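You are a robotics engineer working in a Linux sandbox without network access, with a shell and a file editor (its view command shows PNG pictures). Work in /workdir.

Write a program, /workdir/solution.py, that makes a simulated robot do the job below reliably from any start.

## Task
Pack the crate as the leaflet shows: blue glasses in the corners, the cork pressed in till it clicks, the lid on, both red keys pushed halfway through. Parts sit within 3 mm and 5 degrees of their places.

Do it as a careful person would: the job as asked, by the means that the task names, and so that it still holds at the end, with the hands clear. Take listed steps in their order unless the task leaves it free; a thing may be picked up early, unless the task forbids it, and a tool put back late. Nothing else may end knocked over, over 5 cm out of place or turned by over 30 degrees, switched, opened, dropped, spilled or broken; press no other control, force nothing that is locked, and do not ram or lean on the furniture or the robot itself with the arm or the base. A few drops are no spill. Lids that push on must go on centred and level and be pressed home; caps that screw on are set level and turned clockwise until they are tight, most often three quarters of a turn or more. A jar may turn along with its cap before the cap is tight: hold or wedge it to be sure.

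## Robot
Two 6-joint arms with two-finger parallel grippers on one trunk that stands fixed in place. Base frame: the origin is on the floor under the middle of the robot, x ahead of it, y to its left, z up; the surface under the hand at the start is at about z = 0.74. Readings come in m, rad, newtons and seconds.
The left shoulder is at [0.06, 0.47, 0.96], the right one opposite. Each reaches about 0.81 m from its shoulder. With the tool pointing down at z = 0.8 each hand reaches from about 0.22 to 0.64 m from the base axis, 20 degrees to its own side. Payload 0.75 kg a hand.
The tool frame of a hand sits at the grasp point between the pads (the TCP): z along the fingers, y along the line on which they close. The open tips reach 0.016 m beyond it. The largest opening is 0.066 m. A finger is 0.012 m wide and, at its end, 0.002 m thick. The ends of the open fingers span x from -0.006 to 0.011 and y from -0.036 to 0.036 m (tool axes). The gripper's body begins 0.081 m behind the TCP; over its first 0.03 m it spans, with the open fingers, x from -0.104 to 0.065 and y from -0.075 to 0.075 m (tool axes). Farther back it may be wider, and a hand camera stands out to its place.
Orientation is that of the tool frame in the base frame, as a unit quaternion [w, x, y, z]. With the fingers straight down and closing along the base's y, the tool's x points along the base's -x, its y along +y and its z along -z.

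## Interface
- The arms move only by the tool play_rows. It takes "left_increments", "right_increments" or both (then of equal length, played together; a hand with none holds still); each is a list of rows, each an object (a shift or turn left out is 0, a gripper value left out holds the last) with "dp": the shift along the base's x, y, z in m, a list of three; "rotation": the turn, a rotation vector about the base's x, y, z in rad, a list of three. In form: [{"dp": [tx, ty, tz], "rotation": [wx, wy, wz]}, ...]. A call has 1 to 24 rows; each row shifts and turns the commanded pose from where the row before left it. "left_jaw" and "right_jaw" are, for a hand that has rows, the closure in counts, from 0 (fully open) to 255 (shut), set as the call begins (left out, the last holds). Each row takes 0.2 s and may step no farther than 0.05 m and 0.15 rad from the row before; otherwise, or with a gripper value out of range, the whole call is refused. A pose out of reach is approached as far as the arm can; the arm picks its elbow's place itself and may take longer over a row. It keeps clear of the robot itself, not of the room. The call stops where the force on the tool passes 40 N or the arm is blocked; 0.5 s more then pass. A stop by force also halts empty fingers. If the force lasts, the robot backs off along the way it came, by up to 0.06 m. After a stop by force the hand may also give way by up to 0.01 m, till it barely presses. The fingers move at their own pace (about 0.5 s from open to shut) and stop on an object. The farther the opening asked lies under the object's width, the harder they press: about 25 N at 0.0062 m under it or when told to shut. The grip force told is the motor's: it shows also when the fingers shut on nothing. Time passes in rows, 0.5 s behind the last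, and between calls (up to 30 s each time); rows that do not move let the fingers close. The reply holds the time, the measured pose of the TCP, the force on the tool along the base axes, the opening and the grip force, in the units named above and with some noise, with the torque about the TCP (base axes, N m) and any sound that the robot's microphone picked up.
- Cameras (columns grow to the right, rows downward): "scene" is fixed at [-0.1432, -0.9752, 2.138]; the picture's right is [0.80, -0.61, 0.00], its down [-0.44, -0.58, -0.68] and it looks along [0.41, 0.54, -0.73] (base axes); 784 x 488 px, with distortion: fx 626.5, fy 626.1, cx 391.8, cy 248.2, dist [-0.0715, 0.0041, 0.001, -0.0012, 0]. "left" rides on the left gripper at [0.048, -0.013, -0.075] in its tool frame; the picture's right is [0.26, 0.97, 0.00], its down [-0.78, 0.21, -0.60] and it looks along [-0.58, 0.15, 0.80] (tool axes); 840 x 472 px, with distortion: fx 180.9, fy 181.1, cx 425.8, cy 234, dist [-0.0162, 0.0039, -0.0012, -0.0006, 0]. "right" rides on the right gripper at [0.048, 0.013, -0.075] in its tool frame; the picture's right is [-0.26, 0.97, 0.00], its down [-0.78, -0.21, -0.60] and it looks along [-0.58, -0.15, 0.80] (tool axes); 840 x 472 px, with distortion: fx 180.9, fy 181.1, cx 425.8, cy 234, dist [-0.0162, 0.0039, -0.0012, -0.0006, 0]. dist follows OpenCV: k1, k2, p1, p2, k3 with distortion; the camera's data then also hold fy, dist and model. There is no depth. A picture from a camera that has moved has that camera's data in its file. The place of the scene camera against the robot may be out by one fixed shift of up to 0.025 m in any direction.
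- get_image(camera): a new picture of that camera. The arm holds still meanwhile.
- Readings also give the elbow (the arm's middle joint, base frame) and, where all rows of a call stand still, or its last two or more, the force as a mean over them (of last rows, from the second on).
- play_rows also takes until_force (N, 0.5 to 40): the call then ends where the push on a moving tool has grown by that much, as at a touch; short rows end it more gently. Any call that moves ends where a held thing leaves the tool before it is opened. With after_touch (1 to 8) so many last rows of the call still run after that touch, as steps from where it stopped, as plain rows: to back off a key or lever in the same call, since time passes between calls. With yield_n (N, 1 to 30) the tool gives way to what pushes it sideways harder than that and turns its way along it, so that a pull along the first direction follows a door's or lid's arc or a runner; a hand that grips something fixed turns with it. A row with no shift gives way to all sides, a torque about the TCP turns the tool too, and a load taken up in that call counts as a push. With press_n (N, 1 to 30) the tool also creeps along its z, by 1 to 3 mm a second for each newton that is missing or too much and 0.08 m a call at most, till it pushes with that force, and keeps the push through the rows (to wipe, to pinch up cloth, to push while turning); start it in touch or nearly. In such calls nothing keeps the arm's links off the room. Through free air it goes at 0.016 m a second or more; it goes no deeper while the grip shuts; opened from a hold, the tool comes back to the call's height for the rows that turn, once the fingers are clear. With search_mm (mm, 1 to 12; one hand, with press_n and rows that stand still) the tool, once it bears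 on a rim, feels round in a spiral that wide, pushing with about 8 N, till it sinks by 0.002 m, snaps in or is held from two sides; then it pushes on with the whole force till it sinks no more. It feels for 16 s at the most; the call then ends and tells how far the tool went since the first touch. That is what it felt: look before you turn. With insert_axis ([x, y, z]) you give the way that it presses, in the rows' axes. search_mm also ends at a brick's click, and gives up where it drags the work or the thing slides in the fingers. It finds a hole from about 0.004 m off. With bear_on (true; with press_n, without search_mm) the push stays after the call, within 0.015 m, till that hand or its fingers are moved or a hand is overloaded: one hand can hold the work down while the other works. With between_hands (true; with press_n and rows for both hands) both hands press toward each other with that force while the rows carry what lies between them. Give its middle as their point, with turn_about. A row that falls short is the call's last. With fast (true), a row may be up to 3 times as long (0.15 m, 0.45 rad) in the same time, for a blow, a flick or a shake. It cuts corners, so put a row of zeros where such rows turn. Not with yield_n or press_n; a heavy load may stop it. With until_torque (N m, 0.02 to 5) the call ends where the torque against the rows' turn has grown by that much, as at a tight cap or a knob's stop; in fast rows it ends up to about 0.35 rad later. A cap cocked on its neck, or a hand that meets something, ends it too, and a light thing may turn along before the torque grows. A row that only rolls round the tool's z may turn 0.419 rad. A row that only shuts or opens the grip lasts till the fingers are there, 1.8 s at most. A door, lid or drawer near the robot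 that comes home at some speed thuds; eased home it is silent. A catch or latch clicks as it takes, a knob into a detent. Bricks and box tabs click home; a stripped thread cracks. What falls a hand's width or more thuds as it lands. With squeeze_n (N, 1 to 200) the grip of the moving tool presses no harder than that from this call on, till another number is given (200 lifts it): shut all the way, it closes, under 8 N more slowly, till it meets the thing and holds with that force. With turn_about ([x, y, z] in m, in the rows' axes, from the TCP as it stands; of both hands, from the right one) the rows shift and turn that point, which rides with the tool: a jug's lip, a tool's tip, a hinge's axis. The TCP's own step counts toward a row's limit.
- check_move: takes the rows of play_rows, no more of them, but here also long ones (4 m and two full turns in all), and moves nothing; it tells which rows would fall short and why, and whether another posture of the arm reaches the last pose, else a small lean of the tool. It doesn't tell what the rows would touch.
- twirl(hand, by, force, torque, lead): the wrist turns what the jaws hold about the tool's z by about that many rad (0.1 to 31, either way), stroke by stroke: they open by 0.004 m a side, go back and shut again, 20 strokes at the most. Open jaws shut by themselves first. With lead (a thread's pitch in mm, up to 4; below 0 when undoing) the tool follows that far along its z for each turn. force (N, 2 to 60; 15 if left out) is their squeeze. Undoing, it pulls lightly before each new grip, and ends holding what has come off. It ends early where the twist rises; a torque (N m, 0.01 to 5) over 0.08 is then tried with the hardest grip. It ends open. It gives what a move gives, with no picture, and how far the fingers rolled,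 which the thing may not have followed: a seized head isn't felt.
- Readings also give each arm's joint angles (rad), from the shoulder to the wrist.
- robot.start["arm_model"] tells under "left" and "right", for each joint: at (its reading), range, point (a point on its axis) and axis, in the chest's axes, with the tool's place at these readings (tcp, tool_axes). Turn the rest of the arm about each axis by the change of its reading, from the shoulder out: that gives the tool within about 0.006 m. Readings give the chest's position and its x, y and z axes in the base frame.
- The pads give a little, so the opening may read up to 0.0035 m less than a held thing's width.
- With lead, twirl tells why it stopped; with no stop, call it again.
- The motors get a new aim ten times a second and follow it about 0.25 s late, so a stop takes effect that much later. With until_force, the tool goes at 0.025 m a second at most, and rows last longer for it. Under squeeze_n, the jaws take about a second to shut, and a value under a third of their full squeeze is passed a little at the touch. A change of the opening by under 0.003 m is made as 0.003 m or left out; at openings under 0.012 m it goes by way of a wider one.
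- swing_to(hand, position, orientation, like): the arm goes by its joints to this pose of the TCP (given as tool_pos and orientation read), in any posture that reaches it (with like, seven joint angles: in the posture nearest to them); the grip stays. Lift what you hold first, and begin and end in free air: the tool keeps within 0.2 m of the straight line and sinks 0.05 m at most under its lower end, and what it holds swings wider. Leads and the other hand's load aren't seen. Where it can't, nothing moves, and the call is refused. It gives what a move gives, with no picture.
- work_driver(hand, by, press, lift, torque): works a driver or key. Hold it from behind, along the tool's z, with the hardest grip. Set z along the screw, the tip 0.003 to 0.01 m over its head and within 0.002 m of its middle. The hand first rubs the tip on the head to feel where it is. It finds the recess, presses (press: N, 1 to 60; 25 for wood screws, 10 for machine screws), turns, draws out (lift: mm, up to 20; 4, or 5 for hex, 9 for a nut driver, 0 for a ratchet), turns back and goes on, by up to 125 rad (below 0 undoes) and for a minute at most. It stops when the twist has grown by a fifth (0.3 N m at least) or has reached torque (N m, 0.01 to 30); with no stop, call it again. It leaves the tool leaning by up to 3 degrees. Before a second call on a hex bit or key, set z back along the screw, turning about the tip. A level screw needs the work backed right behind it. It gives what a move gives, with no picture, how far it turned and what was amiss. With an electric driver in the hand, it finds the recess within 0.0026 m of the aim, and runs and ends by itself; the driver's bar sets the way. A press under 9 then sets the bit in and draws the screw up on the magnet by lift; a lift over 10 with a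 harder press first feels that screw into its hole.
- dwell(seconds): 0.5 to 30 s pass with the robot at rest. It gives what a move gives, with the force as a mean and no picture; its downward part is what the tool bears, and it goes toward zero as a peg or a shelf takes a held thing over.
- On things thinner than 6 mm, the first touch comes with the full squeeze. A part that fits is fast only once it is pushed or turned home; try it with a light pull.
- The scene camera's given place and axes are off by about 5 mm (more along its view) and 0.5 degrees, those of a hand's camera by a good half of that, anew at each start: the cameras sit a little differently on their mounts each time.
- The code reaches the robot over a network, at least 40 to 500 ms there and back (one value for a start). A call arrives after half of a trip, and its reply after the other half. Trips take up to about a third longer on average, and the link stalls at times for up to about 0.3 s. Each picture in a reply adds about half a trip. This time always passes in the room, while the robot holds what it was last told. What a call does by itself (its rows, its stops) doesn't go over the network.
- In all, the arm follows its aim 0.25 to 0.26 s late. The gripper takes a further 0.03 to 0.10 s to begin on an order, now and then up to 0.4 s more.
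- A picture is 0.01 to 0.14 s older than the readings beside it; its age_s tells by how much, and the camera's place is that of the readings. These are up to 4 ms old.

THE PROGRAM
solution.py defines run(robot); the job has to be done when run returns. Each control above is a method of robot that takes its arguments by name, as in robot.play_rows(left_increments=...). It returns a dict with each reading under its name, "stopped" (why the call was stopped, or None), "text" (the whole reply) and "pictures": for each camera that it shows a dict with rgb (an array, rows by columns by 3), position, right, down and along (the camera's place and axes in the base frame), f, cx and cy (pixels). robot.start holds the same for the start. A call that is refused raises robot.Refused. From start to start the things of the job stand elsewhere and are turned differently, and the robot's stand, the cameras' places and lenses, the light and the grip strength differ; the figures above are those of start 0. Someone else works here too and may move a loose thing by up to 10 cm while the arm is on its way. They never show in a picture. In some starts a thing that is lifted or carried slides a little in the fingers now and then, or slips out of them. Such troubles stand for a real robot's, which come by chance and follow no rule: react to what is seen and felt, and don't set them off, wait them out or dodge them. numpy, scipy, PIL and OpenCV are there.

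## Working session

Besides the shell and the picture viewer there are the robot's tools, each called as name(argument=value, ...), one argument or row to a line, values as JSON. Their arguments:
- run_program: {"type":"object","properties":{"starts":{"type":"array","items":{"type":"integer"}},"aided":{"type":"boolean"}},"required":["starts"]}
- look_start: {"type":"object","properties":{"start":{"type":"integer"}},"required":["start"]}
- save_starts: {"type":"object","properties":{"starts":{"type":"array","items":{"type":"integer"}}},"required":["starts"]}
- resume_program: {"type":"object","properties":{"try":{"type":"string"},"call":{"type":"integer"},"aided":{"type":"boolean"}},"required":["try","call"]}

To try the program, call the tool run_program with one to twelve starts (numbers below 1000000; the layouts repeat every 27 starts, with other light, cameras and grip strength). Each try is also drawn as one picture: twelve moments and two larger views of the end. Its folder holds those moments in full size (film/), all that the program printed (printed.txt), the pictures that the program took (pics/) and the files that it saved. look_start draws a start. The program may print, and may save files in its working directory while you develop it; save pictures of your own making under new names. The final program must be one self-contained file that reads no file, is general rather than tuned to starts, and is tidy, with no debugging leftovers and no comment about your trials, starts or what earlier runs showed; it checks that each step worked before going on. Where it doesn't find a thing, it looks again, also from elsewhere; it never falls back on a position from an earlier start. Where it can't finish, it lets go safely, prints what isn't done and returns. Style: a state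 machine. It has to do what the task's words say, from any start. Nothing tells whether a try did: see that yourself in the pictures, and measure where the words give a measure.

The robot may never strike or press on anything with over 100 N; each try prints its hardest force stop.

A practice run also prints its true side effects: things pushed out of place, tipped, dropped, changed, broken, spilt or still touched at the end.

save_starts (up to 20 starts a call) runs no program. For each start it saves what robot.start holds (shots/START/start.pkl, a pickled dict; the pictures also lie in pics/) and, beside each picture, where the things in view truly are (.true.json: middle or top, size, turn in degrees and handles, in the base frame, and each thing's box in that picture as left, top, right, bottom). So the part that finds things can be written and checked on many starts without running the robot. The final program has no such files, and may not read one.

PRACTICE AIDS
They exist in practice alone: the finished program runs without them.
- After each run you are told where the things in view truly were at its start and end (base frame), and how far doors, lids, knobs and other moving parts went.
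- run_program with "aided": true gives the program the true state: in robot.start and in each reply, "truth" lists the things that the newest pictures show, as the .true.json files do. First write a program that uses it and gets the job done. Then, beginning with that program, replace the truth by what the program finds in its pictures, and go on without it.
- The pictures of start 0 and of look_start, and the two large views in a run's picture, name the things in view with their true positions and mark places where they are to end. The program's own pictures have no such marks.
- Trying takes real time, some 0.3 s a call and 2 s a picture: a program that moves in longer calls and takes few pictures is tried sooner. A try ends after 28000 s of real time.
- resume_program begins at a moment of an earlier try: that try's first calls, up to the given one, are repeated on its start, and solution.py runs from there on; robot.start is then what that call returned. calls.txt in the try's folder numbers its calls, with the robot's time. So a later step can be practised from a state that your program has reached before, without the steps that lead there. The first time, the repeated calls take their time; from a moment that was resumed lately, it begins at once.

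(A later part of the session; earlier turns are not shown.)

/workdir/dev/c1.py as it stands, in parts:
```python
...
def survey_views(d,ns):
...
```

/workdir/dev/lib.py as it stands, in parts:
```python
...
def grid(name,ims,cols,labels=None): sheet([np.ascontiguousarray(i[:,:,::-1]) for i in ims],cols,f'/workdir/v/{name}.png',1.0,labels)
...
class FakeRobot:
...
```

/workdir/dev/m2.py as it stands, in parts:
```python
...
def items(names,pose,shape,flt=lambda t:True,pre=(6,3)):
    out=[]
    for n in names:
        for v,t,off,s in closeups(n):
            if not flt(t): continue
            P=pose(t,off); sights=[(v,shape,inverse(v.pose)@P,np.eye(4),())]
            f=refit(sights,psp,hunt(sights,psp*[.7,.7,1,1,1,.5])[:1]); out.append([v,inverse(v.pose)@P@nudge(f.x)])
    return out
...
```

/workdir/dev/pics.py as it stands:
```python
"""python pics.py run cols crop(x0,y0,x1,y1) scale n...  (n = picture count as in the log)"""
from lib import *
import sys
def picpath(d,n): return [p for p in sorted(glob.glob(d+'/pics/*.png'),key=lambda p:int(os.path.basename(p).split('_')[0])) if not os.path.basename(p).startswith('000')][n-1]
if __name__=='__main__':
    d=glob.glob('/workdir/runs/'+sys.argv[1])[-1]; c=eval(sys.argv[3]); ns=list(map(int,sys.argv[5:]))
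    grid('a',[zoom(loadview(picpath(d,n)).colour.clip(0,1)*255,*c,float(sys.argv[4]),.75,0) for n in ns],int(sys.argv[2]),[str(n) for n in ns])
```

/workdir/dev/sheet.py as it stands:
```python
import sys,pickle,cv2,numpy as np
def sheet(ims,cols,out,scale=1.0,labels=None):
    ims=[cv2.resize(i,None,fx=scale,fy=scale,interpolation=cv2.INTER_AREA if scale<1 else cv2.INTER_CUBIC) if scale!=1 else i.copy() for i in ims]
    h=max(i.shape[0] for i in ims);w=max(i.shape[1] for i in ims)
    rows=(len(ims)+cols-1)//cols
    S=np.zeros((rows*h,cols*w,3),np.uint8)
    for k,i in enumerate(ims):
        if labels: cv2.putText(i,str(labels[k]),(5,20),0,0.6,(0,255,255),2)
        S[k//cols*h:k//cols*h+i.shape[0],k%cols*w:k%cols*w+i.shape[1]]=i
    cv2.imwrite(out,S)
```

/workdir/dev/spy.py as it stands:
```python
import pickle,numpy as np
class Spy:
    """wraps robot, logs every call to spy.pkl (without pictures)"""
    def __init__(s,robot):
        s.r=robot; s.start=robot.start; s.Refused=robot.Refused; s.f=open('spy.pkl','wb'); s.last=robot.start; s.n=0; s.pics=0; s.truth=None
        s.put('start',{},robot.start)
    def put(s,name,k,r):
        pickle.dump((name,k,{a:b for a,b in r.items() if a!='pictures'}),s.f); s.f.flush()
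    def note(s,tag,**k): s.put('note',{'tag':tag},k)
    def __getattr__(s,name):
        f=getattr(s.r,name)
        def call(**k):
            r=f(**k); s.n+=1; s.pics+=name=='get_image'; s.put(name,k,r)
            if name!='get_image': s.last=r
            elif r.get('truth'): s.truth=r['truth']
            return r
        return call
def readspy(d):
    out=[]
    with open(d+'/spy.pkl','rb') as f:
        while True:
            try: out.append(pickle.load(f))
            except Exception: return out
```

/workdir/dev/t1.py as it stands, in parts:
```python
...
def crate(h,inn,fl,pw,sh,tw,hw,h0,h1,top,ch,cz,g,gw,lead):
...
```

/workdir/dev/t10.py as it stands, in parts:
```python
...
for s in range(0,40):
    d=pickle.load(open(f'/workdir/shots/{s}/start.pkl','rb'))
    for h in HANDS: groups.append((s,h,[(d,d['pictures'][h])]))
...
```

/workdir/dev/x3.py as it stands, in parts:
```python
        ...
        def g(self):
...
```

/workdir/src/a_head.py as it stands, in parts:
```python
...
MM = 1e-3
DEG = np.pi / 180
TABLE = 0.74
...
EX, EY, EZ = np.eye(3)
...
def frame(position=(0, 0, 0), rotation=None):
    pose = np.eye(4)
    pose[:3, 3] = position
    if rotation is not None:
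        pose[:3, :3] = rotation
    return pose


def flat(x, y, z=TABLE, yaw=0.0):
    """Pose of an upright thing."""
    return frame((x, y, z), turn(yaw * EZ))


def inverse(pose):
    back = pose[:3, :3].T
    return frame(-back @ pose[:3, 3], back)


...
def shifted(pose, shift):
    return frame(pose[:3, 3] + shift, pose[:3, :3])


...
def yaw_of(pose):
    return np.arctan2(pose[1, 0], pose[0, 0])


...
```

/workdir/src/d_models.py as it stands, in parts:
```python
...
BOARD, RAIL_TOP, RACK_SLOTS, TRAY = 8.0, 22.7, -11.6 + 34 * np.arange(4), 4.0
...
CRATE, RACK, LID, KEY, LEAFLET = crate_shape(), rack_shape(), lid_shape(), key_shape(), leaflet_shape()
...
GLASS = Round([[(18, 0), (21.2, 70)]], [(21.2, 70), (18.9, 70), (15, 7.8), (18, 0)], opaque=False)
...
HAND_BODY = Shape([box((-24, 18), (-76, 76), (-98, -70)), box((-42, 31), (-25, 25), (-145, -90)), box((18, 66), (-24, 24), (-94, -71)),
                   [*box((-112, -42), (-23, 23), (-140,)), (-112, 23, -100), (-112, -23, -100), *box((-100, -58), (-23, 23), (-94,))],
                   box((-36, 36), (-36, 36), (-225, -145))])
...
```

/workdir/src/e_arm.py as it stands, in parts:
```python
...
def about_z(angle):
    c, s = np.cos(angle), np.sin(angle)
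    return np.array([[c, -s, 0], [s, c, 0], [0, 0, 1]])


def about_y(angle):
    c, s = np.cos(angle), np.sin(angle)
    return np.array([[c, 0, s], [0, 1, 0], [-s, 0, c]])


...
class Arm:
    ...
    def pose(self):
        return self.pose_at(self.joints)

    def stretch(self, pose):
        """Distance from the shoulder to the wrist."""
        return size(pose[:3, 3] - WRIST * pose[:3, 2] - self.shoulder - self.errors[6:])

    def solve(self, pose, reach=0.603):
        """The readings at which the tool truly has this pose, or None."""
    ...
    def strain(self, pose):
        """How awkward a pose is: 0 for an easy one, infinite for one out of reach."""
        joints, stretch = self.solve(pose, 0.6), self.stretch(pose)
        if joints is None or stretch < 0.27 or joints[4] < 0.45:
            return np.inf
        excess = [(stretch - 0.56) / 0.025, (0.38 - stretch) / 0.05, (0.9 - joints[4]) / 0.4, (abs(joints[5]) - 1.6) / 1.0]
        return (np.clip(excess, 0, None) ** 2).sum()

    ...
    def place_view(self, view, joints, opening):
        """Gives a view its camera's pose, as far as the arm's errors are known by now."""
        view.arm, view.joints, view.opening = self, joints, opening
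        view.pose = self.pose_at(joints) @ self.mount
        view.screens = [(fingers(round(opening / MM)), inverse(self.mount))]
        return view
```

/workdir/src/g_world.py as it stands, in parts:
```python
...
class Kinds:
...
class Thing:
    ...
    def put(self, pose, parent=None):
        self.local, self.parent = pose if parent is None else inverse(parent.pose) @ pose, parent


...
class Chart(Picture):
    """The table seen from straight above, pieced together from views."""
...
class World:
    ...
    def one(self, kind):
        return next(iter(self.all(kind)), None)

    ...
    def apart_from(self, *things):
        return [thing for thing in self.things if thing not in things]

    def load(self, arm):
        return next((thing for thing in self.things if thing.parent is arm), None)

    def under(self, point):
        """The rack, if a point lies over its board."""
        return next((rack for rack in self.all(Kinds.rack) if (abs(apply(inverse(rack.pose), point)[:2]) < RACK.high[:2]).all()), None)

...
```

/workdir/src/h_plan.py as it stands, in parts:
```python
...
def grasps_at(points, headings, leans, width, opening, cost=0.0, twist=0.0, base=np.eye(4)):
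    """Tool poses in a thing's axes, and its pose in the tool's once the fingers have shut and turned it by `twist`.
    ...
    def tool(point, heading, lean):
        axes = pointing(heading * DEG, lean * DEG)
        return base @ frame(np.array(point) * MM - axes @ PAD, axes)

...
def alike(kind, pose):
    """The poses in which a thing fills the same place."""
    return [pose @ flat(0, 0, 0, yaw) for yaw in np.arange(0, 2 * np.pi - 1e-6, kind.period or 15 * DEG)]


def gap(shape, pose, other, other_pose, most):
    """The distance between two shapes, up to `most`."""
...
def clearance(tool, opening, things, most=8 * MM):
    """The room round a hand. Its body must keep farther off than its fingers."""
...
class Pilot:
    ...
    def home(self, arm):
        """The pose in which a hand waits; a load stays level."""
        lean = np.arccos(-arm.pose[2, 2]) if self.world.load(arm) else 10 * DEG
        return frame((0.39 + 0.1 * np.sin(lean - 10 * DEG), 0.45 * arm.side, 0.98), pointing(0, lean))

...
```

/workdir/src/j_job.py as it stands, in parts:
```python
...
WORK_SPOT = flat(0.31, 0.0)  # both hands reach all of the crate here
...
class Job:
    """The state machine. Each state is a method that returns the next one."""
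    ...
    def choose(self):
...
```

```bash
        loose = [other for other in self.world.apart_from(thing, *group) if other.parent is crate]
        centre, pose = frame(crate.middle), thing.pose
        shift = np.array([2 * MM, 2 * MM, 1.5 * MM, 0.4 * DEG, 0.4 * DEG, 0.7 * DEG])
        hiding, about = [in_view(view, loose) for view in views], inverse(centre) @ crate.pose

        def poses(x):
            return pivot @ nudge(x[:6]) @ inverse(pivot) @ pose, centre @ nudge(x[6:12]) @ about

        def scene(x):
            mine, its = poses(x)
            parts = []
            for k, view in enumerate(views):
                back = inverse(centre @ nudge(x[12:] * k) @ inverse(centre) @ view.pose)
                a, b = (thing.shape, back @ mine), (whole.shape, back @ its)
                parts += [(view, *a, [b] + hiding[k]), (view, *b, [a] + hiding[k])]
            return parts

        start = np.zeros(18)
        first = scene(start)
        mine = [(view, shape, seen @ inverse(pose) @ pivot, inverse(pivot) @ pose, others) for view, shape, seen, others in first[::2]]
        its = [(view, shape, seen @ inverse(about), about, others) for view, shape, seen, others in first[1::2]]
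        starts = [np.r_[a, b, np.zeros(6)] for a, b in zip(hunt(mine, spread, thing.kind.tint, 300)[[0, 6]], hunt(its, shift, None, 200)[[0, 4]])]
        spreads = np.r_[1.5 * spread, 1.5 * shift, shift]
        fit = max((Fit(scene, spreads, x).refine((3, 2)) for x in starts + [start]), key=lambda fit: sum(fit.supports)).refine((2,))
        counts = np.array([trace.count for trace in fit.traces]).reshape(-1, 2) + 1e-6
        supports = (np.reshape(fit.supports, (-1, 2)) * counts).sum(0) / counts.sum(0)
        note("  compare", *["%d/%d" % (100 * s, t.count) for s, t in zip(fit.supports, fit.traces)], *(fit.x.reshape(3, 6) / np.repeat([MM, DEG], 3)))
        if supports[1] < 0.52:
            raise Trouble("the crate is not where it was")
        if supports[0] < 0.5:
            return None
        found, seen = poses(fit.x)
        crate.put(levelled(seen))
        thing.put(found if thing.parent in self.arms else crate.pose @ inverse(seen) @ found, thing.parent)
        return seen
E
cat > src/j_job.py <<'E'
# ---------------------------------------------------------------- the job

WORK_SPOT = flat(0.31, 0.0)  # both hands reach all of the crate here
PATIENCE = 6  # troubles in a row before giving up
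U = np.repeat([MM, DEG], 3)


class Job:
    """The state machine. Each state is a method that returns the next one."""

    def __init__(self, robot):
        self.robot, self.arms = robot, [Arm(robot, hand) for hand in HANDS]
        self.world = World()
        self.pilot, self.planner = Pilot(self.arms, self.world), Planner(self.arms, self.world)
        self.scout = Scout(self.pilot)
        self.todo, self.undone = places_in_crate(), []
        self.plan = self.crate = self.tool = self.retreat = None
        self.troubles = self.redone = 0
        self.watched = self.inspected = False

    def run(self, state=None):
        state = state or self.wake
        for _ in range(800):
            try:
                state = state()
            except (Trouble, self.robot.Refused) as trouble:
                note("trouble:", trouble)
                self.troubles += 1
                state = self.recover if self.crate else self.survey
                if self.troubles >= PATIENCE:
                    state = self.give_up if self.troubles < PATIENCE + 3 else None
            if state is None:
                break
        for place in self.undone + self.todo:
            note(f"not done: the {place.kind.name} is not in its place")

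    # -- states: finding things

    def wake(self):
        for arm in self.arms:
            arm.swing(arm.solve(self.pilot.home(arm)))
        return self.survey

    def survey(self):
        views = self.scout.survey(self.troubles * (-1) ** self.troubles * 12 * DEG)
        self.scout.find_missing(self.todo, views)
        self.crate, self.troubles = self.world.one(Kinds.crate), 0
        return self.choose

    def recover(self):
        """Frees the hands of what is not safely held, and lifts them."""
        for arm in self.arms:
            load, working = self.world.load(arm), self.plan and arm is self.plan.arm
            if load and load.kind in (Kinds.crate, Kinds.rack):
                load.put(levelled(load.pose))
            elif load and not arm.grips(load.grasp.width):
                self.world.things.remove(load)
            if working and not self.world.load(arm):
                arm.jaws(max(arm.opening, release_opening(self.plan.grasp)))
            elif working and self.retreat is not None:
                arm.line(self.retreat, 0.006, free=False)
            self.pilot.rise(arm)
        self.retreat = None
        return self.search

    def search(self):
        """Looks again with the free hands: first where the trouble was, then over the whole table."""
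        views = []
        for arm in self.arms:
            if not self.world.load(arm):
                arm.jaws(FULL_OPENING)
                if self.plan and self.troubles % 3 == 1:
                    views += self.scout.look_round(arm, self.plan.thing.middle)
                else:
                    views += self.scout.look_over(arm, (self.troubles - 2) * (-1) ** self.troubles * 12 * DEG)
        if views:
            self.scout.take_stock(views)
            self.scout.find_missing(self.todo, views)
        return self.choose

    # -- states: deciding

    def choose(self):
        if not self.todo:
            return self.finish
        if self.todo[0].kind is Kinds.lid and not self.inspected:
            return self.inspect
        self.plan = None
        self.plan = self.plan_room() or self.plan_packing()
        if self.plan.thing.parent in self.arms:
            return self.carry if self.plan.place else self.put_down
        return self.approach

    def in_the_way(self, pose, shape):
        """Whether a thing at a pose would meet the crate on its way to the work spot, or lie too near it there."""
        step = difference(WORK_SPOT, self.crate.pose)
        near = [gap(CRATE, stepped(self.crate.pose, step * share), shape, pose, 0.06) for share in np.linspace(0, 1, 6)]
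        return near[-1] < 0.03 or min(near[1:]) < min(0.02, near[0] - 3 * MM)

    def plan_room(self):
        """The next step in bringing the crate to the work spot, if it is not there and can be drawn there."""
        if size(difference(WORK_SPOT, self.crate.pose)[:2]) < 0.025:
            return None
        plan = self.planner.plan(self.crate, [(WORK_SPOT, 0)])
        for thing in self.world.all(Kinds.key, Kinds.cork, Kinds.flask, Kinds.blue, Kinds.orange) if plan else ():
            if thing.parent not in (self.crate, *self.arms) and self.in_the_way(thing.pose, thing.shape):
                return self.plan_shift(thing) or plan
        return plan

    def plan_shift(self, thing):
        """A plan to put a thing at a free, handy spot: upright if that can be done, else as it lies."""
        upright, spots = thing.kind.rests[0], []
        for x, y in product((0.27, 0.33, 0.39), (0.2, 0.26, 0.32, -0.2, -0.26, -0.32)):
            room = min(other.shape.distance(apply(inverse(other.pose), [(x, y, TABLE + 5 * MM)]))[0] for other in self.world.apart_from(thing))
            if room > thing.shape.radius + 0.03 and not self.in_the_way(flat(x, y) @ upright, thing.shape):
                spots += [(flat(x, y, yaw=yaw), 0.1 / room + 2 * size(thing.middle[:2] - (x, y))) for yaw in np.arange(0, 2 * np.pi, 30 * DEG)]
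        choices = [[upright]]
        if thing.kind is Kinds.key and thing.pose[2, 2] < 0.7:
            choices = [[upright, upright @ frame(rotation=about_y(np.pi))], thing.kind.rests[1:]]
        for rests in choices:
            goals = sorted(((spot @ rest, cost) for spot, cost in spots for rest in rests), key=lambda goal: goal[1])
            plan = self.planner.plan(thing, goals, rough=True)
            if plan:
                return plan
        return None

    def plan_draw(self, rack):
        """A plan to draw the rack a little nearer, the way that leaves it most room."""
        arm = min(self.arms, key=lambda arm: size(rack.middle - arm.shoulder))
        others = [other for other in self.world.apart_from(rack) if other.parent is not rack]
        goals = []
        for aside in np.arange(-40, 41, 20) * DEG:
            goal = shifted(rack.pose, -0.022 / np.cos(aside) * about_z(arm.heading(rack.middle) + aside)[:, 0])
            room = min(gap(RACK, goal, other.shape, other.pose, 0.01) for other in others)
            goals.append((goal, aside**2 + 100 * (0.01 - room)))
        return self.planner.plan(rack, goals)

    def plan_packing(self):
        """A plan that fills the next place, or brings a thing for it within reach."""
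        place = self.todo[0]
        seat = self.crate.pose @ place.pose
        things = [thing for thing in self.world.all(place.kind) if not thing.place]
        things.sort(key=lambda thing: size(thing.middle - seat[:3, 3]) * (thing.parent not in self.arms))
        loads = [thing for thing in self.world.things if thing.parent in self.arms]
        if not things:
            raise Trouble(f"no {place.kind.name} is in sight")
        for thing in [load for load in loads if load in things] if loads else things:
            plan = self.planner.plan(thing, [(pose, 0) for pose in alike(place.kind, seat)], place)
            if plan:
                return plan
        thing = (loads or things)[0]
        racked = thing.kind.tight and thing.parent in self.world.all(Kinds.rack)
        plan = self.plan_draw(thing.parent) if racked else self.plan_shift(thing)
        if not plan:
            raise Trouble(f"the {thing.kind.name} is out of reach")
        return plan

    # -- states: taking and moving

    def approach(self):
        """Comes down over the thing, and looks at it twice on the way."""
        arm, thing, grasp = self.plan.arm, self.plan.thing, self.plan.grasp
        tool, views = thing.pose @ grasp.pose, []
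        note("take", thing.kind.name, arm.hand, round(self.plan.cost, 1), thing.middle / MM, "lean", round(np.arccos(-tool[2, 2]) / DEG), "stretch", round(arm.stretch(tool), 3), "to", self.plan.goal[:3, 3] / MM)
        self.pilot.park(self.pilot.other(arm))
        self.pilot.travel(arm, tool)
        arm.jaws(grasp.opening)
        for doubt in (1.0, 0.6):
            if views:
                arm.line(shifted(tool, 0.03 * upward(tool)))
            views.append(self.pilot.look(arm))
            if not self.scout.track(thing, views, doubt):
                raise Trouble(f"the {thing.kind.name} is not where it was")
            tool = thing.pose @ grasp.pose
            if np.isinf(self.planner.pick(arm, thing, grasp)):
                return self.choose
        return self.grip

    def grip(self):
        arm, thing, grasp = self.plan.arm, self.plan.thing, self.plan.grasp
        tool, packed = thing.pose @ grasp.pose, thing.parent is self.crate
        arm.line(shifted(tool, 6 * MM * upward(tool)), 0.008)
        arm.creep(tool, PAD, 1.5 * MM)
        miss = difference(inverse(arm.pose) @ tool @ frame(PAD), frame(PAD))
        arm.jaws(0)
        note("  shut", miss / U, "opening", round(arm.opening / MM, 1))
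        if not arm.grips(grasp.width):
            self.planner.shunned.append((arm, tool))
            arm.jaws(grasp.opening)
            raise Trouble(f"the fingers missed the {thing.kind.name}")
        thing.local = frame(PAD) @ nudge(miss * (1, 0, 1, 0, 1, 0)) @ frame(-PAD) @ grasp.held
        thing.parent, thing.grasp, arm.heard = arm, grasp, ""
        if thing.kind in (Kinds.crate, Kinds.rack):
            return self.drag
        if packed and self.plan.place:
            arm.line(shifted(arm.pose, self.entry), 0.006, free=False)
        arm.line(shifted(arm.pose, 0.025 * EZ), 0.008)
        return self.carry if self.plan.place else self.put_down

    def let_go(self):
        arm = self.plan.arm
        arm.jaws(release_opening(self.plan.grasp))
        self.retreat = None
        arm.line(shifted(arm.pose, 0.03 * upward(arm.pose)), 0.008)

    def drag(self):
        """Slides the crate or the rack over the table."""
        arm, thing = self.plan.arm, self.plan.thing
        arm.line(shifted(self.plan.goal @ inverse(thing.local), 1 * MM * EZ), 0.008, free=False)
        thing.put(levelled(thing.pose))
        self.let_go()
        if not self.scout.track(thing, self.pilot.look_at(arm, thing.middle, 0.24), 4):
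            raise Trouble(f"the {thing.kind.name} is not where it was put")
        thing.put(levelled(thing.pose))
        if thing is self.crate and len(self.scout.calibration.landmarks) < 2:
            self.scout.recalibrate(thing)
        return self.choose

    def put_down(self):
        arm, thing, goal = self.plan.arm, self.plan.thing, self.plan.goal
        tool = goal @ inverse(thing.local)
        self.pilot.park(self.pilot.other(arm))
        self.pilot.travel(arm, tool)
        arm.line(shifted(tool, 0.01 * EZ))
        arm.creep(tool, thing.local[:3, 3], 4 * MM)
        note("  down", difference(goal, thing.pose) / U, arm.opening / MM, arm.force)
        thing.put(goal)
        self.let_go()
        if not self.scout.track(thing, [self.pilot.look(arm)], 1.5):
            raise Trouble(f"the {thing.kind.name} is not where it was put")
        return self.choose

    # -- states: packing

    @property
    def entry(self):
        return self.crate.pose[:3, :3] @ self.plan.place.entry

    def seat(self, crate):
        """Where the part in hand is to end, with the crate at a pose."""
        pose, kind = self.plan.place.pose, self.plan.place.kind
        if kind is Kinds.cork:
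            pose = flat(*self.world.one(Kinds.flask).local[:2, 3], pose[2, 3])
        return nearest_alike(kind, crate @ pose, self.plan.goal)

    def both_views(self):
        return [self.pilot.look(arm) for arm in [self.plan.arm] + [self.pilot.other(self.plan.arm)] * self.watched]

    def measure_hold(self, doubt):
        """Looks how the part sits in the fingers, and works out the tool's pose at which it will be seated."""
        arm, thing = self.plan.arm, self.plan.thing
        if not arm.grips(thing.grasp.width):
            raise Trouble(f"the {thing.kind.name} has slipped from the fingers")
        spread, views = np.array([2.5 * MM, 0.5 * MM, 2.5 * MM, 1 * DEG, 3 * DEG, 1 * DEG]), self.both_views()
        for factor in (doubt, 2.5):
            crate = self.scout.compare(thing, views, arm.pose @ frame(PAD), factor * spread)
            if crate is not None:
                self.tool = self.seat(crate) @ inverse(thing.local)
                return
        raise Trouble(f"the {thing.kind.name} does not show in the fingers")

    def to_go(self):
        """How far the part in hand still is from its seat, along its way in."""
        return difference(self.plan.thing.pose, self.tool @ self.plan.thing.local)[:3] @ unit(self.entry)

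    def carry(self):
        """Brings the part over its place, and the other hand's camera to where it can watch."""
        arm, thing, watcher = self.plan.arm, self.plan.thing, self.pilot.other(self.plan.arm)
        tool = self.seat(self.crate.pose) @ inverse(thing.local)
        hover = shifted(tool, self.entry + 9 * MM * EZ)
        self.pilot.park(watcher)
        self.pilot.travel(arm, shifted(hover, 0.012 * EZ))
        self.watched = thing.shape is not GLASS and self.pilot.post(watcher, thing, [hover, tool, arm.pose])
        note("  watcher", self.watched, watcher.pose[:3, 3] / MM, watcher.pose[:3, 2])
        self.measure_hold(1.0)
        return self.lower if thing.shape is GLASS else self.enter

    def enter(self):
        """Lines the part up at the brink of its place and starts it in; tries anew if it catches."""
        arm, thing, entry = self.plan.arm, self.plan.thing, self.entry
        upright, depth = entry[2] > size(entry) / 2, min(9 * MM, 0.7 * size(entry)) + 4 * MM * (thing.kind is Kinds.key)
        for _ in range(4):
            arm.line(shifted(self.tool, entry + 9 * MM * EZ), 0.012)
            self.measure_hold(0.5)
            brink = shifted(self.tool, entry + 2.5 * MM * EZ * upright)
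            arm.creep(brink, thing.local[:3, 3], lever=0.01 + thing.shape.radius * bool(thing.kind.period))
            note("  brink", difference(thing.pose, brink @ thing.local) / U, arm.force)
            self.retreat, before = shifted(arm.pose, 4 * MM * unit(entry)), thing.local
            arm.line(shifted(arm.pose, (size(entry) - depth - self.to_go()) * unit(entry)), 0.003, free=False)
            if thing.kind.period:
                self.measure_hold(0.7)
            note("  probe", difference(thing.pose, shifted(self.tool, entry - depth * unit(entry)) @ thing.local) / U, arm.force)
            if self.to_go() < size(entry) - depth + 4 * MM and size(difference(thing.local, before)[3:]) < (1.5 if upright else 6) * DEG:
                return self.press if thing.kind is Kinds.cork else self.push if thing.kind.period else self.lower
            arm.line(self.retreat, 0.006, free=False)
        raise Trouble(f"the {thing.kind.name} does not go in")

    def push(self):
        """Slides a guided part home."""
        arm, thing = self.plan.arm, self.plan.thing
        arm.line(shifted(self.tool, -1 * MM * EZ), 0.005, free=False)
        for _ in range(4 * (thing.kind is Kinds.key)):
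            self.measure_hold(0.7)
            note("  pushed", difference(thing.pose, self.tool @ thing.local) / U, arm.force)
            if abs(self.to_go()) < 1.3 * MM:
                break
            arm.line(shifted(arm.pose, -self.to_go() * unit(self.entry)), 0.003, free=False)
        return self.release

    def lower(self):
        """Stands a loose part in the middle of its cell."""
        arm, thing = self.plan.arm, self.plan.thing
        if thing.shape is GLASS:
            arm.line(shifted(self.tool, self.entry + 0.035 * EZ))
        arm.line(shifted(self.tool, 9 * MM * EZ), 0.008)
        self.measure_hold(0.6)
        arm.creep(shifted(self.tool, -0.3 * MM * EZ), thing.local[:3, 3], 0.7 * MM, 0)
        return self.release

    def press(self):
        """Presses the cork, harder each time, till it is heard to snap in; it is then one with the flask."""
        arm, cork, flask = self.plan.arm, self.plan.thing, self.world.one(Kinds.flask)
        for force in (9, 14, 20, 27, 0):
            if any(sound in arm.heard for sound in ("snap", "click")):
                break
            if not force:
                raise Trouble("the cork does not click")
            arm.press(force, cork.local[:3, 3])
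            note("  pressed", force, difference(cork.pose, self.tool @ cork.local) / U, arm.force, arm.heard)
        self.world.things = self.world.apart_from(cork, flask)
        self.todo[0] = flask.place._replace(kind=Kinds.corked)
        corked = self.world.add(Kinds.corked, cork.local @ frame((0, 0, -CORK_SEAT * MM)), arm)
        self.plan = self.plan._replace(thing=corked, place=self.todo[0])
        return self.release

    def release(self):
        thing, seat = self.plan.thing, self.seat(self.crate.pose)
        note("  seated", difference(thing.pose, self.tool @ thing.local) / U, self.plan.arm.force, round(self.plan.arm.opening / MM, 1))
        thing.put(seat if thing.kind.tight else frame((*thing.pose[:2, 3], seat[2, 3]), seat[:3, :3]), self.crate)
        thing.place = self.todo.pop(0)
        self.let_go()
        return self.check

    def verify(self, thing, views):
        """Measures a packed thing; its place is opened again if it is not there, or not true enough."""
        place, spread = thing.place, np.array([1.5 * MM] * 2 + [0.8 * MM] + [1 * DEG] * 3)
        shows = any(self.scout.compare(thing, views, frame(thing.middle), factor * spread) is not None for factor in (1, 3))
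        seat = nearest_alike(thing.kind, place.pose, thing.local)
        miss = difference(thing.local @ frame(thing.shape.middle), seat @ frame(thing.shape.middle))
        note("  check", thing.kind.name, shows, miss / U)
        if shows and size(miss[:3]) < min(2.1 + 0.3 * self.redone, 2.9) * MM and size(miss[3:]) < 4 * DEG:
            thing.local = seat if thing.kind.tight else thing.local
            return True
        thing.place = None
        self.todo.insert(0, place)
        if not shows:
            raise Trouble(f"the {thing.kind.name} does not show in its place")
        return False

    def check(self):
        if self.verify(self.plan.thing, self.both_views()):
            self.troubles = self.redone = 0
            self.planner.shunned = []
            return self.choose
        self.redone += 1
        return self.choose if self.redone < PATIENCE else self.give_up

    def inspect(self):
        """Looks over the flask and the glasses once more before the lid hides them."""
        views = [view for arm in self.arms[::-1] for view in self.pilot.look_at(arm, self.crate.middle, 0.2)]
        results = [self.verify(thing, views) for thing in self.world.all(Kinds.corked, Kinds.blue, Kinds.orange) if thing.place]
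        self.inspected = all(results) or self.inspected is None or None
        return self.choose

    # -- states: ending

    def give_up(self):
        """Puts down what is in the hands."""
        self.undone, self.todo = self.undone + self.todo, []
        self.recover()
        for load in filter(None, map(self.world.load, self.arms)):
            self.plan = self.plan_shift(load)
            if self.plan:
                return self.put_down
        return self.finish

    def finish(self):
        for arm in self.arms:
            self.pilot.park(arm)
        return None


def run(robot):
    Job(robot).run()
E
mv src/i_job.py dev/old_job.py
cat > /tmp/e2.py <<'E'
import sys; sys.path.insert(0,'/workdir/dev')
from ed import edit
edit('f_calib.py',
('    def landmark(self','    def locate('),'',
('    def add(self','    def solve('),'''    def add(self, view, seen, root):
        """Enters a sighting of the newest landmark."""
        self.sightings.append(Sighting(view.arm, view.joints, seen, root, len(self.landmarks) - 1))
        self.solve()

''',
"        return np.linalg.norm(result.fun[:6 * len(self.sightings)].reshape(-1, 6), axis=1)\n","")
edit('g_world.py','"pose support tint count"','"pose support tint count view"',
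'Match(pose, 0.0, 0.0, 0)','Match(pose, 0.0, 0.0, 0, None)','fit.count)','fit.count, sights[0][0])',
('def rack_places','class Kinds'),'')
edit('c_view.py',"self.support, self.count, self.supports = 0.0, 0, [0.0] * len(parts)","self.support, self.count, self.supports, self.traces = 0.0, 0, [0.0] * len(parts), traces")
E
python /tmp/e2.py
python - <<'E'
p='/workdir/dev/x3.py'; s=open(p).read()
s=s.replace("job.note=note;","globals()['note']=note;")
s=s.replace("('make_room','choose','insert','check','put_down','recover','finish')","('choose','carry','enter','check','put_down','recover','search','inspect','finish')")
s=s.replace("    try: job.run(","""    follow=Arm.follow
    def f2(self,path,free=True):
        follow(self,path,free)
        if self.short>.008: note('  short',self.hand,round(self.short/MM),free,self.pose[:3,3]/MM)
    Arm.follow=f2
    try: job.run(""")
open(p,'w').write(s)
p='/workdir/dev/rp.py'; s=open(p).read()
s=s.replace("job.note=lambda *w:print(robot.n,*w);","globals()['note']=lambda *w:print(robot.n,*w);")
open(p,'w').write(s)
E
python build.py dev/x3.py && python -m pyflakes solution.py 2>/dev/null | head
```

```text
(no output)
```

```bash
cd /workdir/dev && cat t7.py | head -30; grep -n "def rackpose" -A8 m5.py; python - <<'E'
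import json,glob,collections
c=collections.Counter()
for s in range(27):
    names=collections.Counter()
    for cam in('scene','left','right'):
        d=json.load(open(f'/workdir/shots/{s}/pics/000_{cam}.true.json'))
        for t in d['things']: names[t['name']]+=1
    for n in names: c[n]+=1
print(c)
E
```

```text
from lib import *
for s in range(27):
    T={}
    for f in glob.glob(f'/workdir/shots/{s}/**/*.true.json',recursive=True):
        d=json.load(open(f)); d=d['things'] if isinstance(d,dict) else d
        for t in d: T[(t['name'],tuple(t['centre']))]=t
    g=lambda n:[t for t in T.values() if t['name']==n]
    f=lambda t:'(%.2f %5.2f %4d%s)'%(t['centre'][0],t['centre'][1],t['yaw'],' t%d'%t['tilt'] if t.get('tilt',0) not in (0,180) else '')
    d=sorted(g('card divider'),key=lambda t:t['centre'][0])
    print(s,'C',f(g('plywood crate')[0]),'K',*[f(t) for t in g('red lid key')],'F',*[f(t) for t in g('green flask')],'D4',f(d[-1]),'L',f(g('crate lid')[0]))
6:def rackpose(T,off):
7-    t=min([t for t in T if t['name']=='card divider'],key=lambda t:t['centre'][0])
8-    return flat(*(t['centre']+off)[:2],TABLE,(t['yaw']+90)*DEG)@frame((-RACK_SLOTS[0]*MM,0,0))
9-if __name__=='__main__':
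10-    st={}; ims=[]
11-    for s in (6,16,10,3,7,17):
12-        arms,shots,T,off=run8(s); things=[(t['name'],SH[t['name']],tpose(t,off)) for t in T]+[('rack',RACK,rackpose(T,off))]
13-        if s==16: things.append(('cork',CORK,frame(np.array([.473,.374,.748])+off)))
14-        for k,x in enumerate(shots[:16]):
Counter({'plywood crate': 27, 'crate lid': 27, 'card divider': 27, 'green flask': 27, 'red lid key': 27, 'blue cordial glass': 27, 'orange cordial glass': 27})
```

```bash
cd /workdir/dev && cat > p1.py <<'E'
"""plans the whole job on the true layouts with ideal moves"""
from lib import *
import sys
note=lambda *w:0
def truth(s):
    T={}
    for f in glob.glob(f'/workdir/shots/{s}/pics/*.true.json'):
        for t in json.load(open(f))['things']: T[(t['name'],tuple(t['centre']))]=t
    return list(T.values())
def make(s):
    T=truth(s); g=lambda n:[t for t in T if t['name']==n]
    st=pickle.load(open(f'/workdir/shots/{s}/start.pkl','rb')); job=Job(FakeRobot(st)); W=job.world
    P=lambda t,z=TABLE:flat(*t['centre'][:2],z,(t['yaw']+90)*DEG)
    job.crate=W.add(Kinds.crate,P(g('plywood crate')[0])); W.add(Kinds.lid,P(g('crate lid')[0]))
    rack=W.add(Kinds.rack,P(min(g('card divider'),key=lambda t:t['centre'][0]))@frame((-RACK_SLOTS[0]*MM,0,0)))
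    for kind,x in zip([Kinds.slots_up]*2+[Kinds.slots_down]*2,RACK_SLOTS): W.add(kind,frame((x*MM,0,BOARD*MM)),rack)
    def add(kind,p): W.add(kind,p).put(p,W.under(p[:3,3]))
    f=g('green flask')[0]; add(Kinds.flask,P(f,f['centre'][2]-.029))
    for t in g('red lid key'): add(Kinds.key,P(t,t['centre'][2])@(frame(rotation=about_y(np.pi/2)) if 60<t['tilt']<120 else np.eye(4)))
    B=sorted(g('blue cordial glass'),key=lambda t:-t['centre'][1]); O=sorted(g('orange cordial glass'),key=lambda t:-t['centre'][1])
    for t in B: add(Kinds.blue,P(t,.744)); add(Kinds.orange,shifted(P(t,.744),np.subtract(O[0]['centre'],B[0]['centre'])))
    add(Kinds.cork,flat(.33,.45))
    W.add(Kinds.leaflet,flat(job.crate.pose[0,3]+.235,.14))
    for a in job.arms: a.joints=a.solve(job.pilot.home(a))
    job.inspected=True
    return job
if __name__=='__main__':
  for s in map(int,sys.argv[1:]):
    job=make(s); out=[]; t0=time.time()
    try:
        for _ in range(40):
            if not job.todo: break
            job.choose(); p=job.plan; tool=p.thing.pose@p.grasp.pose
            if p.cost>3 or not p.place or p.thing.kind is Kinds.key: out.append('%s%s%s:%.1f/%d'%('' if p.place else '*',p.thing.kind.name.split()[-1],p.arm.hand[0].upper(),p.cost,np.arccos(-tool[2,2])/DEG))
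            goal=p.goal
            if goal[2,2]<-.7: goal=goal@frame(rotation=about_y(np.pi))
            p.thing.put(goal,job.crate if p.place else None)
            if p.place: p.thing.place=job.todo.pop(0)
    except Trouble as e: out.append('TROUBLE '+str(e))
    print(s,'%.0fs'%(time.time()-t0),*out,flush=True)
E
(python p1.py $(seq 0 13) > /tmp/p1a.txt 2>&1 &) ; python p1.py $(seq 14 26) > /tmp/p1b.txt 2>&1; sleep 20; cat /tmp/p1a.txt /tmp/p1b.txt
```

```text
0 2s *crateL:0.0/0 downL:6.2/29 downL:6.5/29 corkL:4.0/20 glassR:3.2/20 glassR:3.4/20 TROUBLE the lid is out of reach
1 2s *crateL:0.0/0 downL:6.2/29 downL:6.4/29 corkL:4.0/20 glassR:3.2/20 glassR:3.3/20 keyL:3.4/9 keyL:4.8/10
2 2s *crateL:0.0/0 downL:6.2/29 downL:7.3/29 corkL:4.0/20 glassR:3.2/20 glassR:3.3/20 keyL:4.3/9 *keyL:3.2/0 keyL:2.1/10
3 1s *crateL:0.1/10 downL:6.2/29 downL:6.2/29 corkL:4.0/20 glassR:3.2/20 glassR:3.3/20 TROUBLE the lid is out of reach
4 10s *crateL:0.0/0 downL:6.2/29 downL:7.6/29 corkL:4.0/20 glassR:3.2/20 glassR:3.3/20 lidR:4.7/51 keyL:3.9/9 *keyL:2.7/0 *keyL:2.2/0 *keyL:2.2/0 *keyL:2.2/0 *keyL:2.2/0 *keyL:2.2/0 *keyL:2.2/0 *keyL:2.2/0 *keyL:2.2/0 *keyL:2.2/0 *keyL:2.2/0 *keyL:2.2/0 *keyL:2.2/0 *keyL:2.2/0 *keyL:2.2/0 *keyL:2.2/0 *keyL:2.2/0 *keyL:2.2/0 *keyL:2.2/0 *keyL:2.2/0 *keyL:2.2/0 *keyL:2.2/0 *keyL:2.2/0
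5 3s *crateL:0.1/10 downL:6.2/29 downL:6.4/29 corkL:4.0/20 glassR:3.2/20 glassR:3.3/20 keyL:4.8/10 *keyL:5.8/25 *keyL:2.8/0 keyL:2.1/10
6 2s *keyL:3.0/0 *crateL:1.3/20 *rackL:0.0/10 downL:6.6/29 *rackL:0.0/0 downL:7.3/29 corkL:4.0/20 glassR:3.2/20 glassR:3.3/20 TROUBLE the lid is out of reach
7 11s *keyL:2.0/0 *crateR:0.1/10 downL:6.2/29 downL:7.8/29 corkL:4.0/20 glassR:3.2/20 glassR:3.4/20 keyL:4.1/20 *keyL:2.2/0 *keyL:2.2/0 *keyL:2.2/0 *keyL:2.2/0 *keyL:2.2/0 *keyL:2.2/0 *keyL:2.2/0 *keyL:2.2/0 *keyL:2.2/0 *keyL:2.2/0 *keyL:2.2/0 *keyL:2.2/0 *keyL:2.2/0 *keyL:2.2/0 *keyL:2.2/0 *keyL:2.2/0 *keyL:2.2/0 *keyL:2.2/0 *keyL:2.2/0 *keyL:2.2/0 *keyL:2.2/0 *keyL:2.2/0
8 11s *crateL:0.0/0 downL:6.2/29 downL:7.0/29 corkL:4.0/20 glassR:3.2/20 glassR:3.3/20 keyL:3.4/9 *keyL:2.2/0 *keyL:2.2/0 *keyL:2.2/0 *keyL:2.2/0 *keyL:2.2/0 *keyL:2.2/0 *keyL:2.2/0 *keyL:2.2/0 *keyL:2.2/0 *keyL:2.2/0 *keyL:2.2/0 *keyL:2.2/0 *keyL:2.2/0 *keyL:2.2/0 *keyL:2.2/0 *keyL:2.2/0 *keyL:2.2/0 *keyL:2.2/0 *keyL:2.2/0 *keyL:2.2/0 *keyL:2.2/0 *keyL:2.2/0 *keyL:2.2/0
9 2s *glassR:1.2/0 *crateL:0.0/0 downL:6.2/29 downL:6.4/29 flaskL:3.2/20 corkL:4.0/20 glassR:3.2/20 glassR:3.3/20 keyL:3.7/9 keyL:3.4/9
10 1s *crateR:0.0/0 downL:7.8/29 *rackL:0.0/10 *rackL:0.0/0 downL:6.9/29 corkL:4.0/20 glassR:3.2/20 glassR:3.3/20 TROUBLE the lid is out of reach
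14 2s *crateL:0.0/0 downL:6.2/29 downL:6.4/29 corkL:4.0/20 glassR:3.2/20 glassR:3.3/20 keyL:4.3/9 TROUBLE the key is out of reach
15 3s *crateL:0.0/0 downL:6.2/29 downL:6.4/29 corkL:4.0/20 glassR:3.2/20 glassR:3.3/20 keyL:3.9/9 *keyL:6.4/30 *keyL:2.8/0 keyL:2.1/10
16 2s *glassR:1.3/10 *crateL:0.0/0 downL:6.2/29 downL:6.2/29 corkL:4.0/20 glassR:3.3/20 glassR:3.3/20 TROUBLE the lid is out of reach
17 1s *crateL:0.0/0 downL:6.2/29 downL:6.4/29 flaskL:3.3/20 corkL:4.0/20 glassR:3.2/20 glassR:3.3/20 TROUBLE the lid is out of reach
18 2s *keyL:3.2/4 *crateL:0.1/0 downL:6.2/29 downL:6.4/29 flaskL:3.6/20 corkL:4.0/20 glassR:3.0/20 glassR:3.3/20 lidR:3.3/40 keyL:4.0/10 keyL:2.3/10
19 3s *keyR:1.9/0 *crateL:0.0/0 downL:6.2/29 downL:6.3/29 corkL:4.0/20 glassR:3.2/20 glassR:3.3/20 lidR:3.0/40 keyL:3.8/9 *keyR:1.9/0 keyR:3.4/9
20 2s *keyL:5.1/15 *crateR:0.1/0 downL:6.2/29 downL:6.9/29 corkL:4.0/20 glassR:3.2/20 glassR:3.3/20 keyL:3.9/10 keyR:5.7/29
21 3s *keyL:2.7/0 *crateL:0.0/0 downL:6.2/29 downL:6.4/29 corkL:4.0/20 glassR:3.2/20 glassR:3.3/20 lidR:4.7/51 keyL:4.2/9 *keyL:3.6/4 keyL:2.1/9
22 2s *crateL:0.0/0 downL:6.3/29 downL:6.2/29 corkL:4.0/20 glassR:3.2/20 glassR:3.3/20 lidR:4.4/51 keyL:3.7/10 *keyL:8.5/40 keyL:2.5/10
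23 2s *glassR:2.1/20 *glassR:2.0/10 *crateL:0.0/0 downL:6.3/29 downL:6.3/29 flaskL:3.3/20 corkL:4.0/20 glassR:3.2/20 glassR:3.3/20 TROUBLE the lid is out of reach
24 3s *keyR:3.1/9 *keyL:1.9/0 *crateL:1.3/20 *rackL:1.3/10 downL:6.4/29 *rackL:0.5/0 downL:6.8/29 corkL:4.0/20 glassR:3.2/20 glassR:3.3/20 TROUBLE the lid is out of reach
25 2s *glassR:1.9/20 *glassR:2.1/10 *crateL:0.0/0 downL:6.3/29 downL:6.3/29 flaskL:3.6/20 corkL:4.0/20 glassR:3.2/20 glassR:3.6/20 keyL:3.6/10 keyL:2.9/9
26 2s *glassR:1.3/10 *crateL:0.0/0 downL:6.3/29 downL:6.3/29 corkL:4.0/20 glassR:3.3/20 glassR:3.3/20 lidR:3.9/48 keyL:3.4/9 keyL:2.4/9
```

```bash
cd /workdir/dev && cat /tmp/p1a.txt | tail -3 | cut -c1-250; python - <<'E'
from spy import readspy
import glob
seen={}
for d in sorted(glob.glob('/workdir/runs/01*')+glob.glob('/workdir/runs/008*')):
    for n,k,r in readspy(d):
        for t in r.get('truth',[]) or []:
            if not any(w in t['name'] for w in('cordial glass','divider','key','crate','flask')) : seen.setdefault((d.split('start')[1],t['name']),(t['centre'],t.get('size'),t.get('yaw')))
for k,v in seen.items(): print(k,v)
E
cat > p2.py <<'E'
exec(open('p1.py').read().split("if __name__")[0])
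for s in (0,3,6,10,16,17,23,24,11,12,13):
    job=make(s); W=job.world; job.crate.put(WORK_SPOT); W.things=[t for t in W.things if t.shape is not GLASS]; lid=W.one(Kinds.lid); arm=job.arms[1]
    print(s,lid.pose[:2,3],round(yaw_of(lid.pose)/DEG))
    for lean in(44,52,58,64):
      for g in grasps_at([(0,0,23)],(0,180),[lean],18,40):
        tool=lid.pose@g.pose
        if tool[0,2]<0: continue
        ends=[p@inverse(g.held) for p in alike(Kinds.lid,WORK_SPOT@frame((0,0,.081)))]; e=max(ends,key=lambda e:e[0,2])
        print('   ',lean,'stretch %.3f %.3f'%(arm.stretch(tool),arm.stretch(shifted(tool,.03*EZ))),'strain %.1f'%arm.strain(tool),'body %.1f'%(gap(HAND_BODY,tool,LID,lid.pose,.02)/MM),'clear %.1f'%(clearance(tool,.04,W.apart_from(lid))/MM),'end %.1f %.1f'%(arm.strain(e),arm.strain(shifted(e,.06*EZ))),'%.1f'%(clearance(e,.025,[job.crate])/MM))
E
python p2.py
```

```text
11 2s *keyL:5.1/14 *crateL:0.1/10 downL:6.2/29 downL:6.9/29 corkL:4.0/20 glassR:3.2/20 glassR:3.3/20 keyL:3.6/10 keyL:5.2/10
12 1s *glassR:1.3/10 *crateL:0.0/0 downL:6.3/29 downL:7.0/29 corkL:4.0/20 glassR:3.3/20 glassR:3.3/20 TROUBLE the lid is out of reach
13 9s *keyL:1.8/0 *crateL:1.3/20 downL:7.9/29 *rackL:0.8/0 *rackL:0.5/0 downL:6.5/29 corkL:4.0/20 glassR:3.2/20 glassR:3.3/20 lidR:3.4/40 *keyL:2.2/0 *keyL:2.2/0 *keyL:2.2/0 *keyL:2.2/0 *keyL:2.2/0 *keyL:2.2/0 *keyL:2.2/0 *keyL:2.2/0 *keyL:2.2/0 *key
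('7', 'cork stopper') ([0.418, 0.276, 0.753], [0.026, 0.026, 0.02], -94.0)
0 [ 0.73 -0.24] -16
    44 stretch 0.595 0.594 strain inf body 20.0 clear 8.0 end 0.1 0.0 8.0
    52 stretch 0.582 0.580 strain inf body 18.2 clear 8.0 end 0.2 0.1 8.0
    58 stretch 0.575 0.572 strain inf body 11.5 clear 5.3 end 0.3 0.1 8.0
    64 stretch 0.571 0.566 strain inf body 7.1 clear -5.4 end 0.4 0.2 8.0
3 [ 0.73 -0.2 ] -21
    44 stretch 0.630 0.629 strain inf body 20.0 clear 8.0 end 0.1 0.0 8.0
    52 stretch 0.620 0.617 strain inf body 18.2 clear 8.0 end 0.2 0.1 8.0
    58 stretch 0.614 0.611 strain inf body 11.5 clear 5.3 end 0.3 0.1 8.0
    64 stretch 0.610 0.606 strain inf body 7.1 clear -5.4 end 0.4 0.2 8.0
6 [ 0.76 -0.27] 0
    44 stretch 0.593 0.592 strain inf body 20.0 clear 8.0 end 0.1 0.0 8.0
    52 stretch 0.576 0.574 strain inf body 18.2 clear 8.0 end 0.2 0.1 8.0
    58 stretch 0.566 0.563 strain inf body 11.5 clear 5.3 end 0.3 0.1 8.0
    64 stretch 0.559 0.554 strain inf body 7.1 clear -5.4 end 0.4 0.2 8.0
10 [ 0.76 -0.31] -3
    44 stretch 0.585 0.584 strain inf body 20.0 clear 8.0 end 0.1 0.0 8.0
    52 stretch 0.568 0.566 strain inf body 18.2 clear 8.0 end 0.2 0.1 8.0
    58 stretch 0.558 0.555 strain inf body 11.5 clear 5.3 end 0.3 0.1 8.0
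    64 stretch 0.551 0.547 strain inf body 7.1 clear -5.4 end 0.4 0.2 8.0
16 [ 0.72 -0.18] -2
    44 stretch 0.595 0.594 strain inf body 20.0 clear 8.0 end 0.1 0.0 8.0
    52 stretch 0.580 0.577 strain inf body 18.2 clear 8.0 end 0.2 0.1 8.0
    58 stretch 0.571 0.567 strain inf body 11.5 clear 5.3 end 0.3 0.1 8.0
    64 stretch 0.565 0.560 strain inf body 7.1 clear -5.4 end 0.4 0.2 8.0
17 [ 0.73 -0.25] -15
    44 stretch 0.590 0.588 strain inf body 20.0 clear 8.0 end 0.1 0.0 8.0
    52 stretch 0.576 0.574 strain inf body 18.2 clear 8.0 end 0.2 0.1 8.0
    58 stretch 0.569 0.566 strain 0.5 body 11.5 clear 5.3 end 0.3 0.1 8.0
    64 stretch 0.564 0.559 strain inf body 7.1 clear -5.4 end 0.4 0.2 8.0
23 [ 0.71 -0.15] 9
    44 stretch 0.594 0.593 strain inf body 20.0 clear 8.0 end 0.1 0.0 8.0
    52 stretch 0.577 0.575 strain inf body 18.2 clear 8.0 end 0.2 0.1 8.0
    58 stretch 0.567 0.564 strain inf body 11.5 clear 5.3 end 0.3 0.1 8.0
    64 stretch 0.560 0.555 strain inf body 7.1 clear -5.4 end 0.4 0.2 8.0
24 [ 0.76 -0.29] 0
    44 stretch 0.587 0.586 strain inf body 20.0 clear 8.0 end 0.1 0.0 8.0
    52 stretch 0.570 0.567 strain inf body 18.2 clear 8.0 end 0.2 0.1 8.0
    58 stretch 0.560 0.556 strain inf body 11.5 clear 5.3 end 0.3 0.1 8.0
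    64 stretch 0.552 0.548 strain inf body 7.1 clear -5.4 end 0.4 0.2 8.0
11 [ 0.71 -0.22] 8
    44 stretch 0.557 0.555 strain inf body 20.0 clear 8.0 end 0.1 0.0 8.0
    52 stretch 0.540 0.537 strain inf body 18.2 clear 8.0 end 0.2 0.1 8.0
    58 stretch 0.530 0.526 strain inf body 11.5 clear 5.3 end 0.3 0.1 8.0
    64 stretch 0.522 0.517 strain inf body 7.1 clear -5.4 end 0.4 0.2 8.0
12 [ 0.73 -0.17] -22
    44 stretch 0.642 0.641 strain inf body 20.0 clear 8.0 end 0.1 0.0 8.0
    52 stretch 0.632 0.630 strain inf body 18.2 clear 8.0 end 0.2 0.1 8.0
    58 stretch 0.627 0.624 strain inf body 11.5 clear 5.3 end 0.3 0.1 8.0
    64 stretch 0.624 0.620 strain inf body 7.1 clear -5.4 end 0.4 0.2 8.0
13 [ 0.75 -0.29] -1
    44 stretch 0.573 0.571 strain 1.4 body 20.0 clear 8.0 end 0.1 0.0 8.0
    52 stretch 0.556 0.553 strain inf body 18.2 clear 8.0 end 0.2 0.1 8.0
    58 stretch 0.546 0.542 strain inf body 11.5 clear 5.3 end 0.3 0.1 8.0
    64 stretch 0.539 0.534 strain inf body 7.1 clear -5.4 end 0.4 0.2 8.0
```

```bash
cd /workdir/dev && cat > t9.py <<'E'
exec(open('rp.py').read())
from c1 import survey_views
d='/workdir/runs/013_start5'
class Old: pass
class U(pickle.Unpickler):
    def persistent_load(s,k):
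        if k in('robot','none'): return None
        if k in('Grasp','Plan'): return type('T',(),{'__new__':lambda c,*a:object.__new__(c)})
        return eval(k)
job,_=U(open(sorted(glob.glob(d+'/ck/*_make_room.pkl'),key=lambda p:int(os.path.basename(p).split('_')[0]))[0],'rb')).load()
arms,V=survey_views(d,range(9,17)); a=job.arms[1]
views=[a.place_view(v,v.joints,v.opening) for v in V.values()]
Chart.CELL=MM; Chart.CORNER=np.array([.38,-.45]); Chart.CELLS=(260,400)
G=np.array([t.middle for t in job.world.things if t.shape is GLASS]); print(G.mean(0),(G.mean(0)[:2]-Chart.CORNER)/MM)
ims=[]
for v in views[1:2]+views[3:4]:
    im=(Chart([v],TABLE+.011).colour.clip(0,1)*255).astype(np.uint8); im=cv2.resize(im,None,fx=1.5,fy=1.5)
    c=(G.mean(0)[:2]-Chart.CORNER)/MM; R=about_z(4*DEG)[:2,:2]
    P=np.array([c+R@(a*75,b*141) for a,b in((1,1),(1,-1),(-1,-1),(-1,1))])[:,::-1]*1.5
    cv2.polylines(im,[P.round().astype(np.int32)],True,(255,0,255),1); ims.append(im)
grid('a',ims,2)
E
python t9.py
```

```text
[ 0.51 -0.25  0.78] [129.98 196.08]
```

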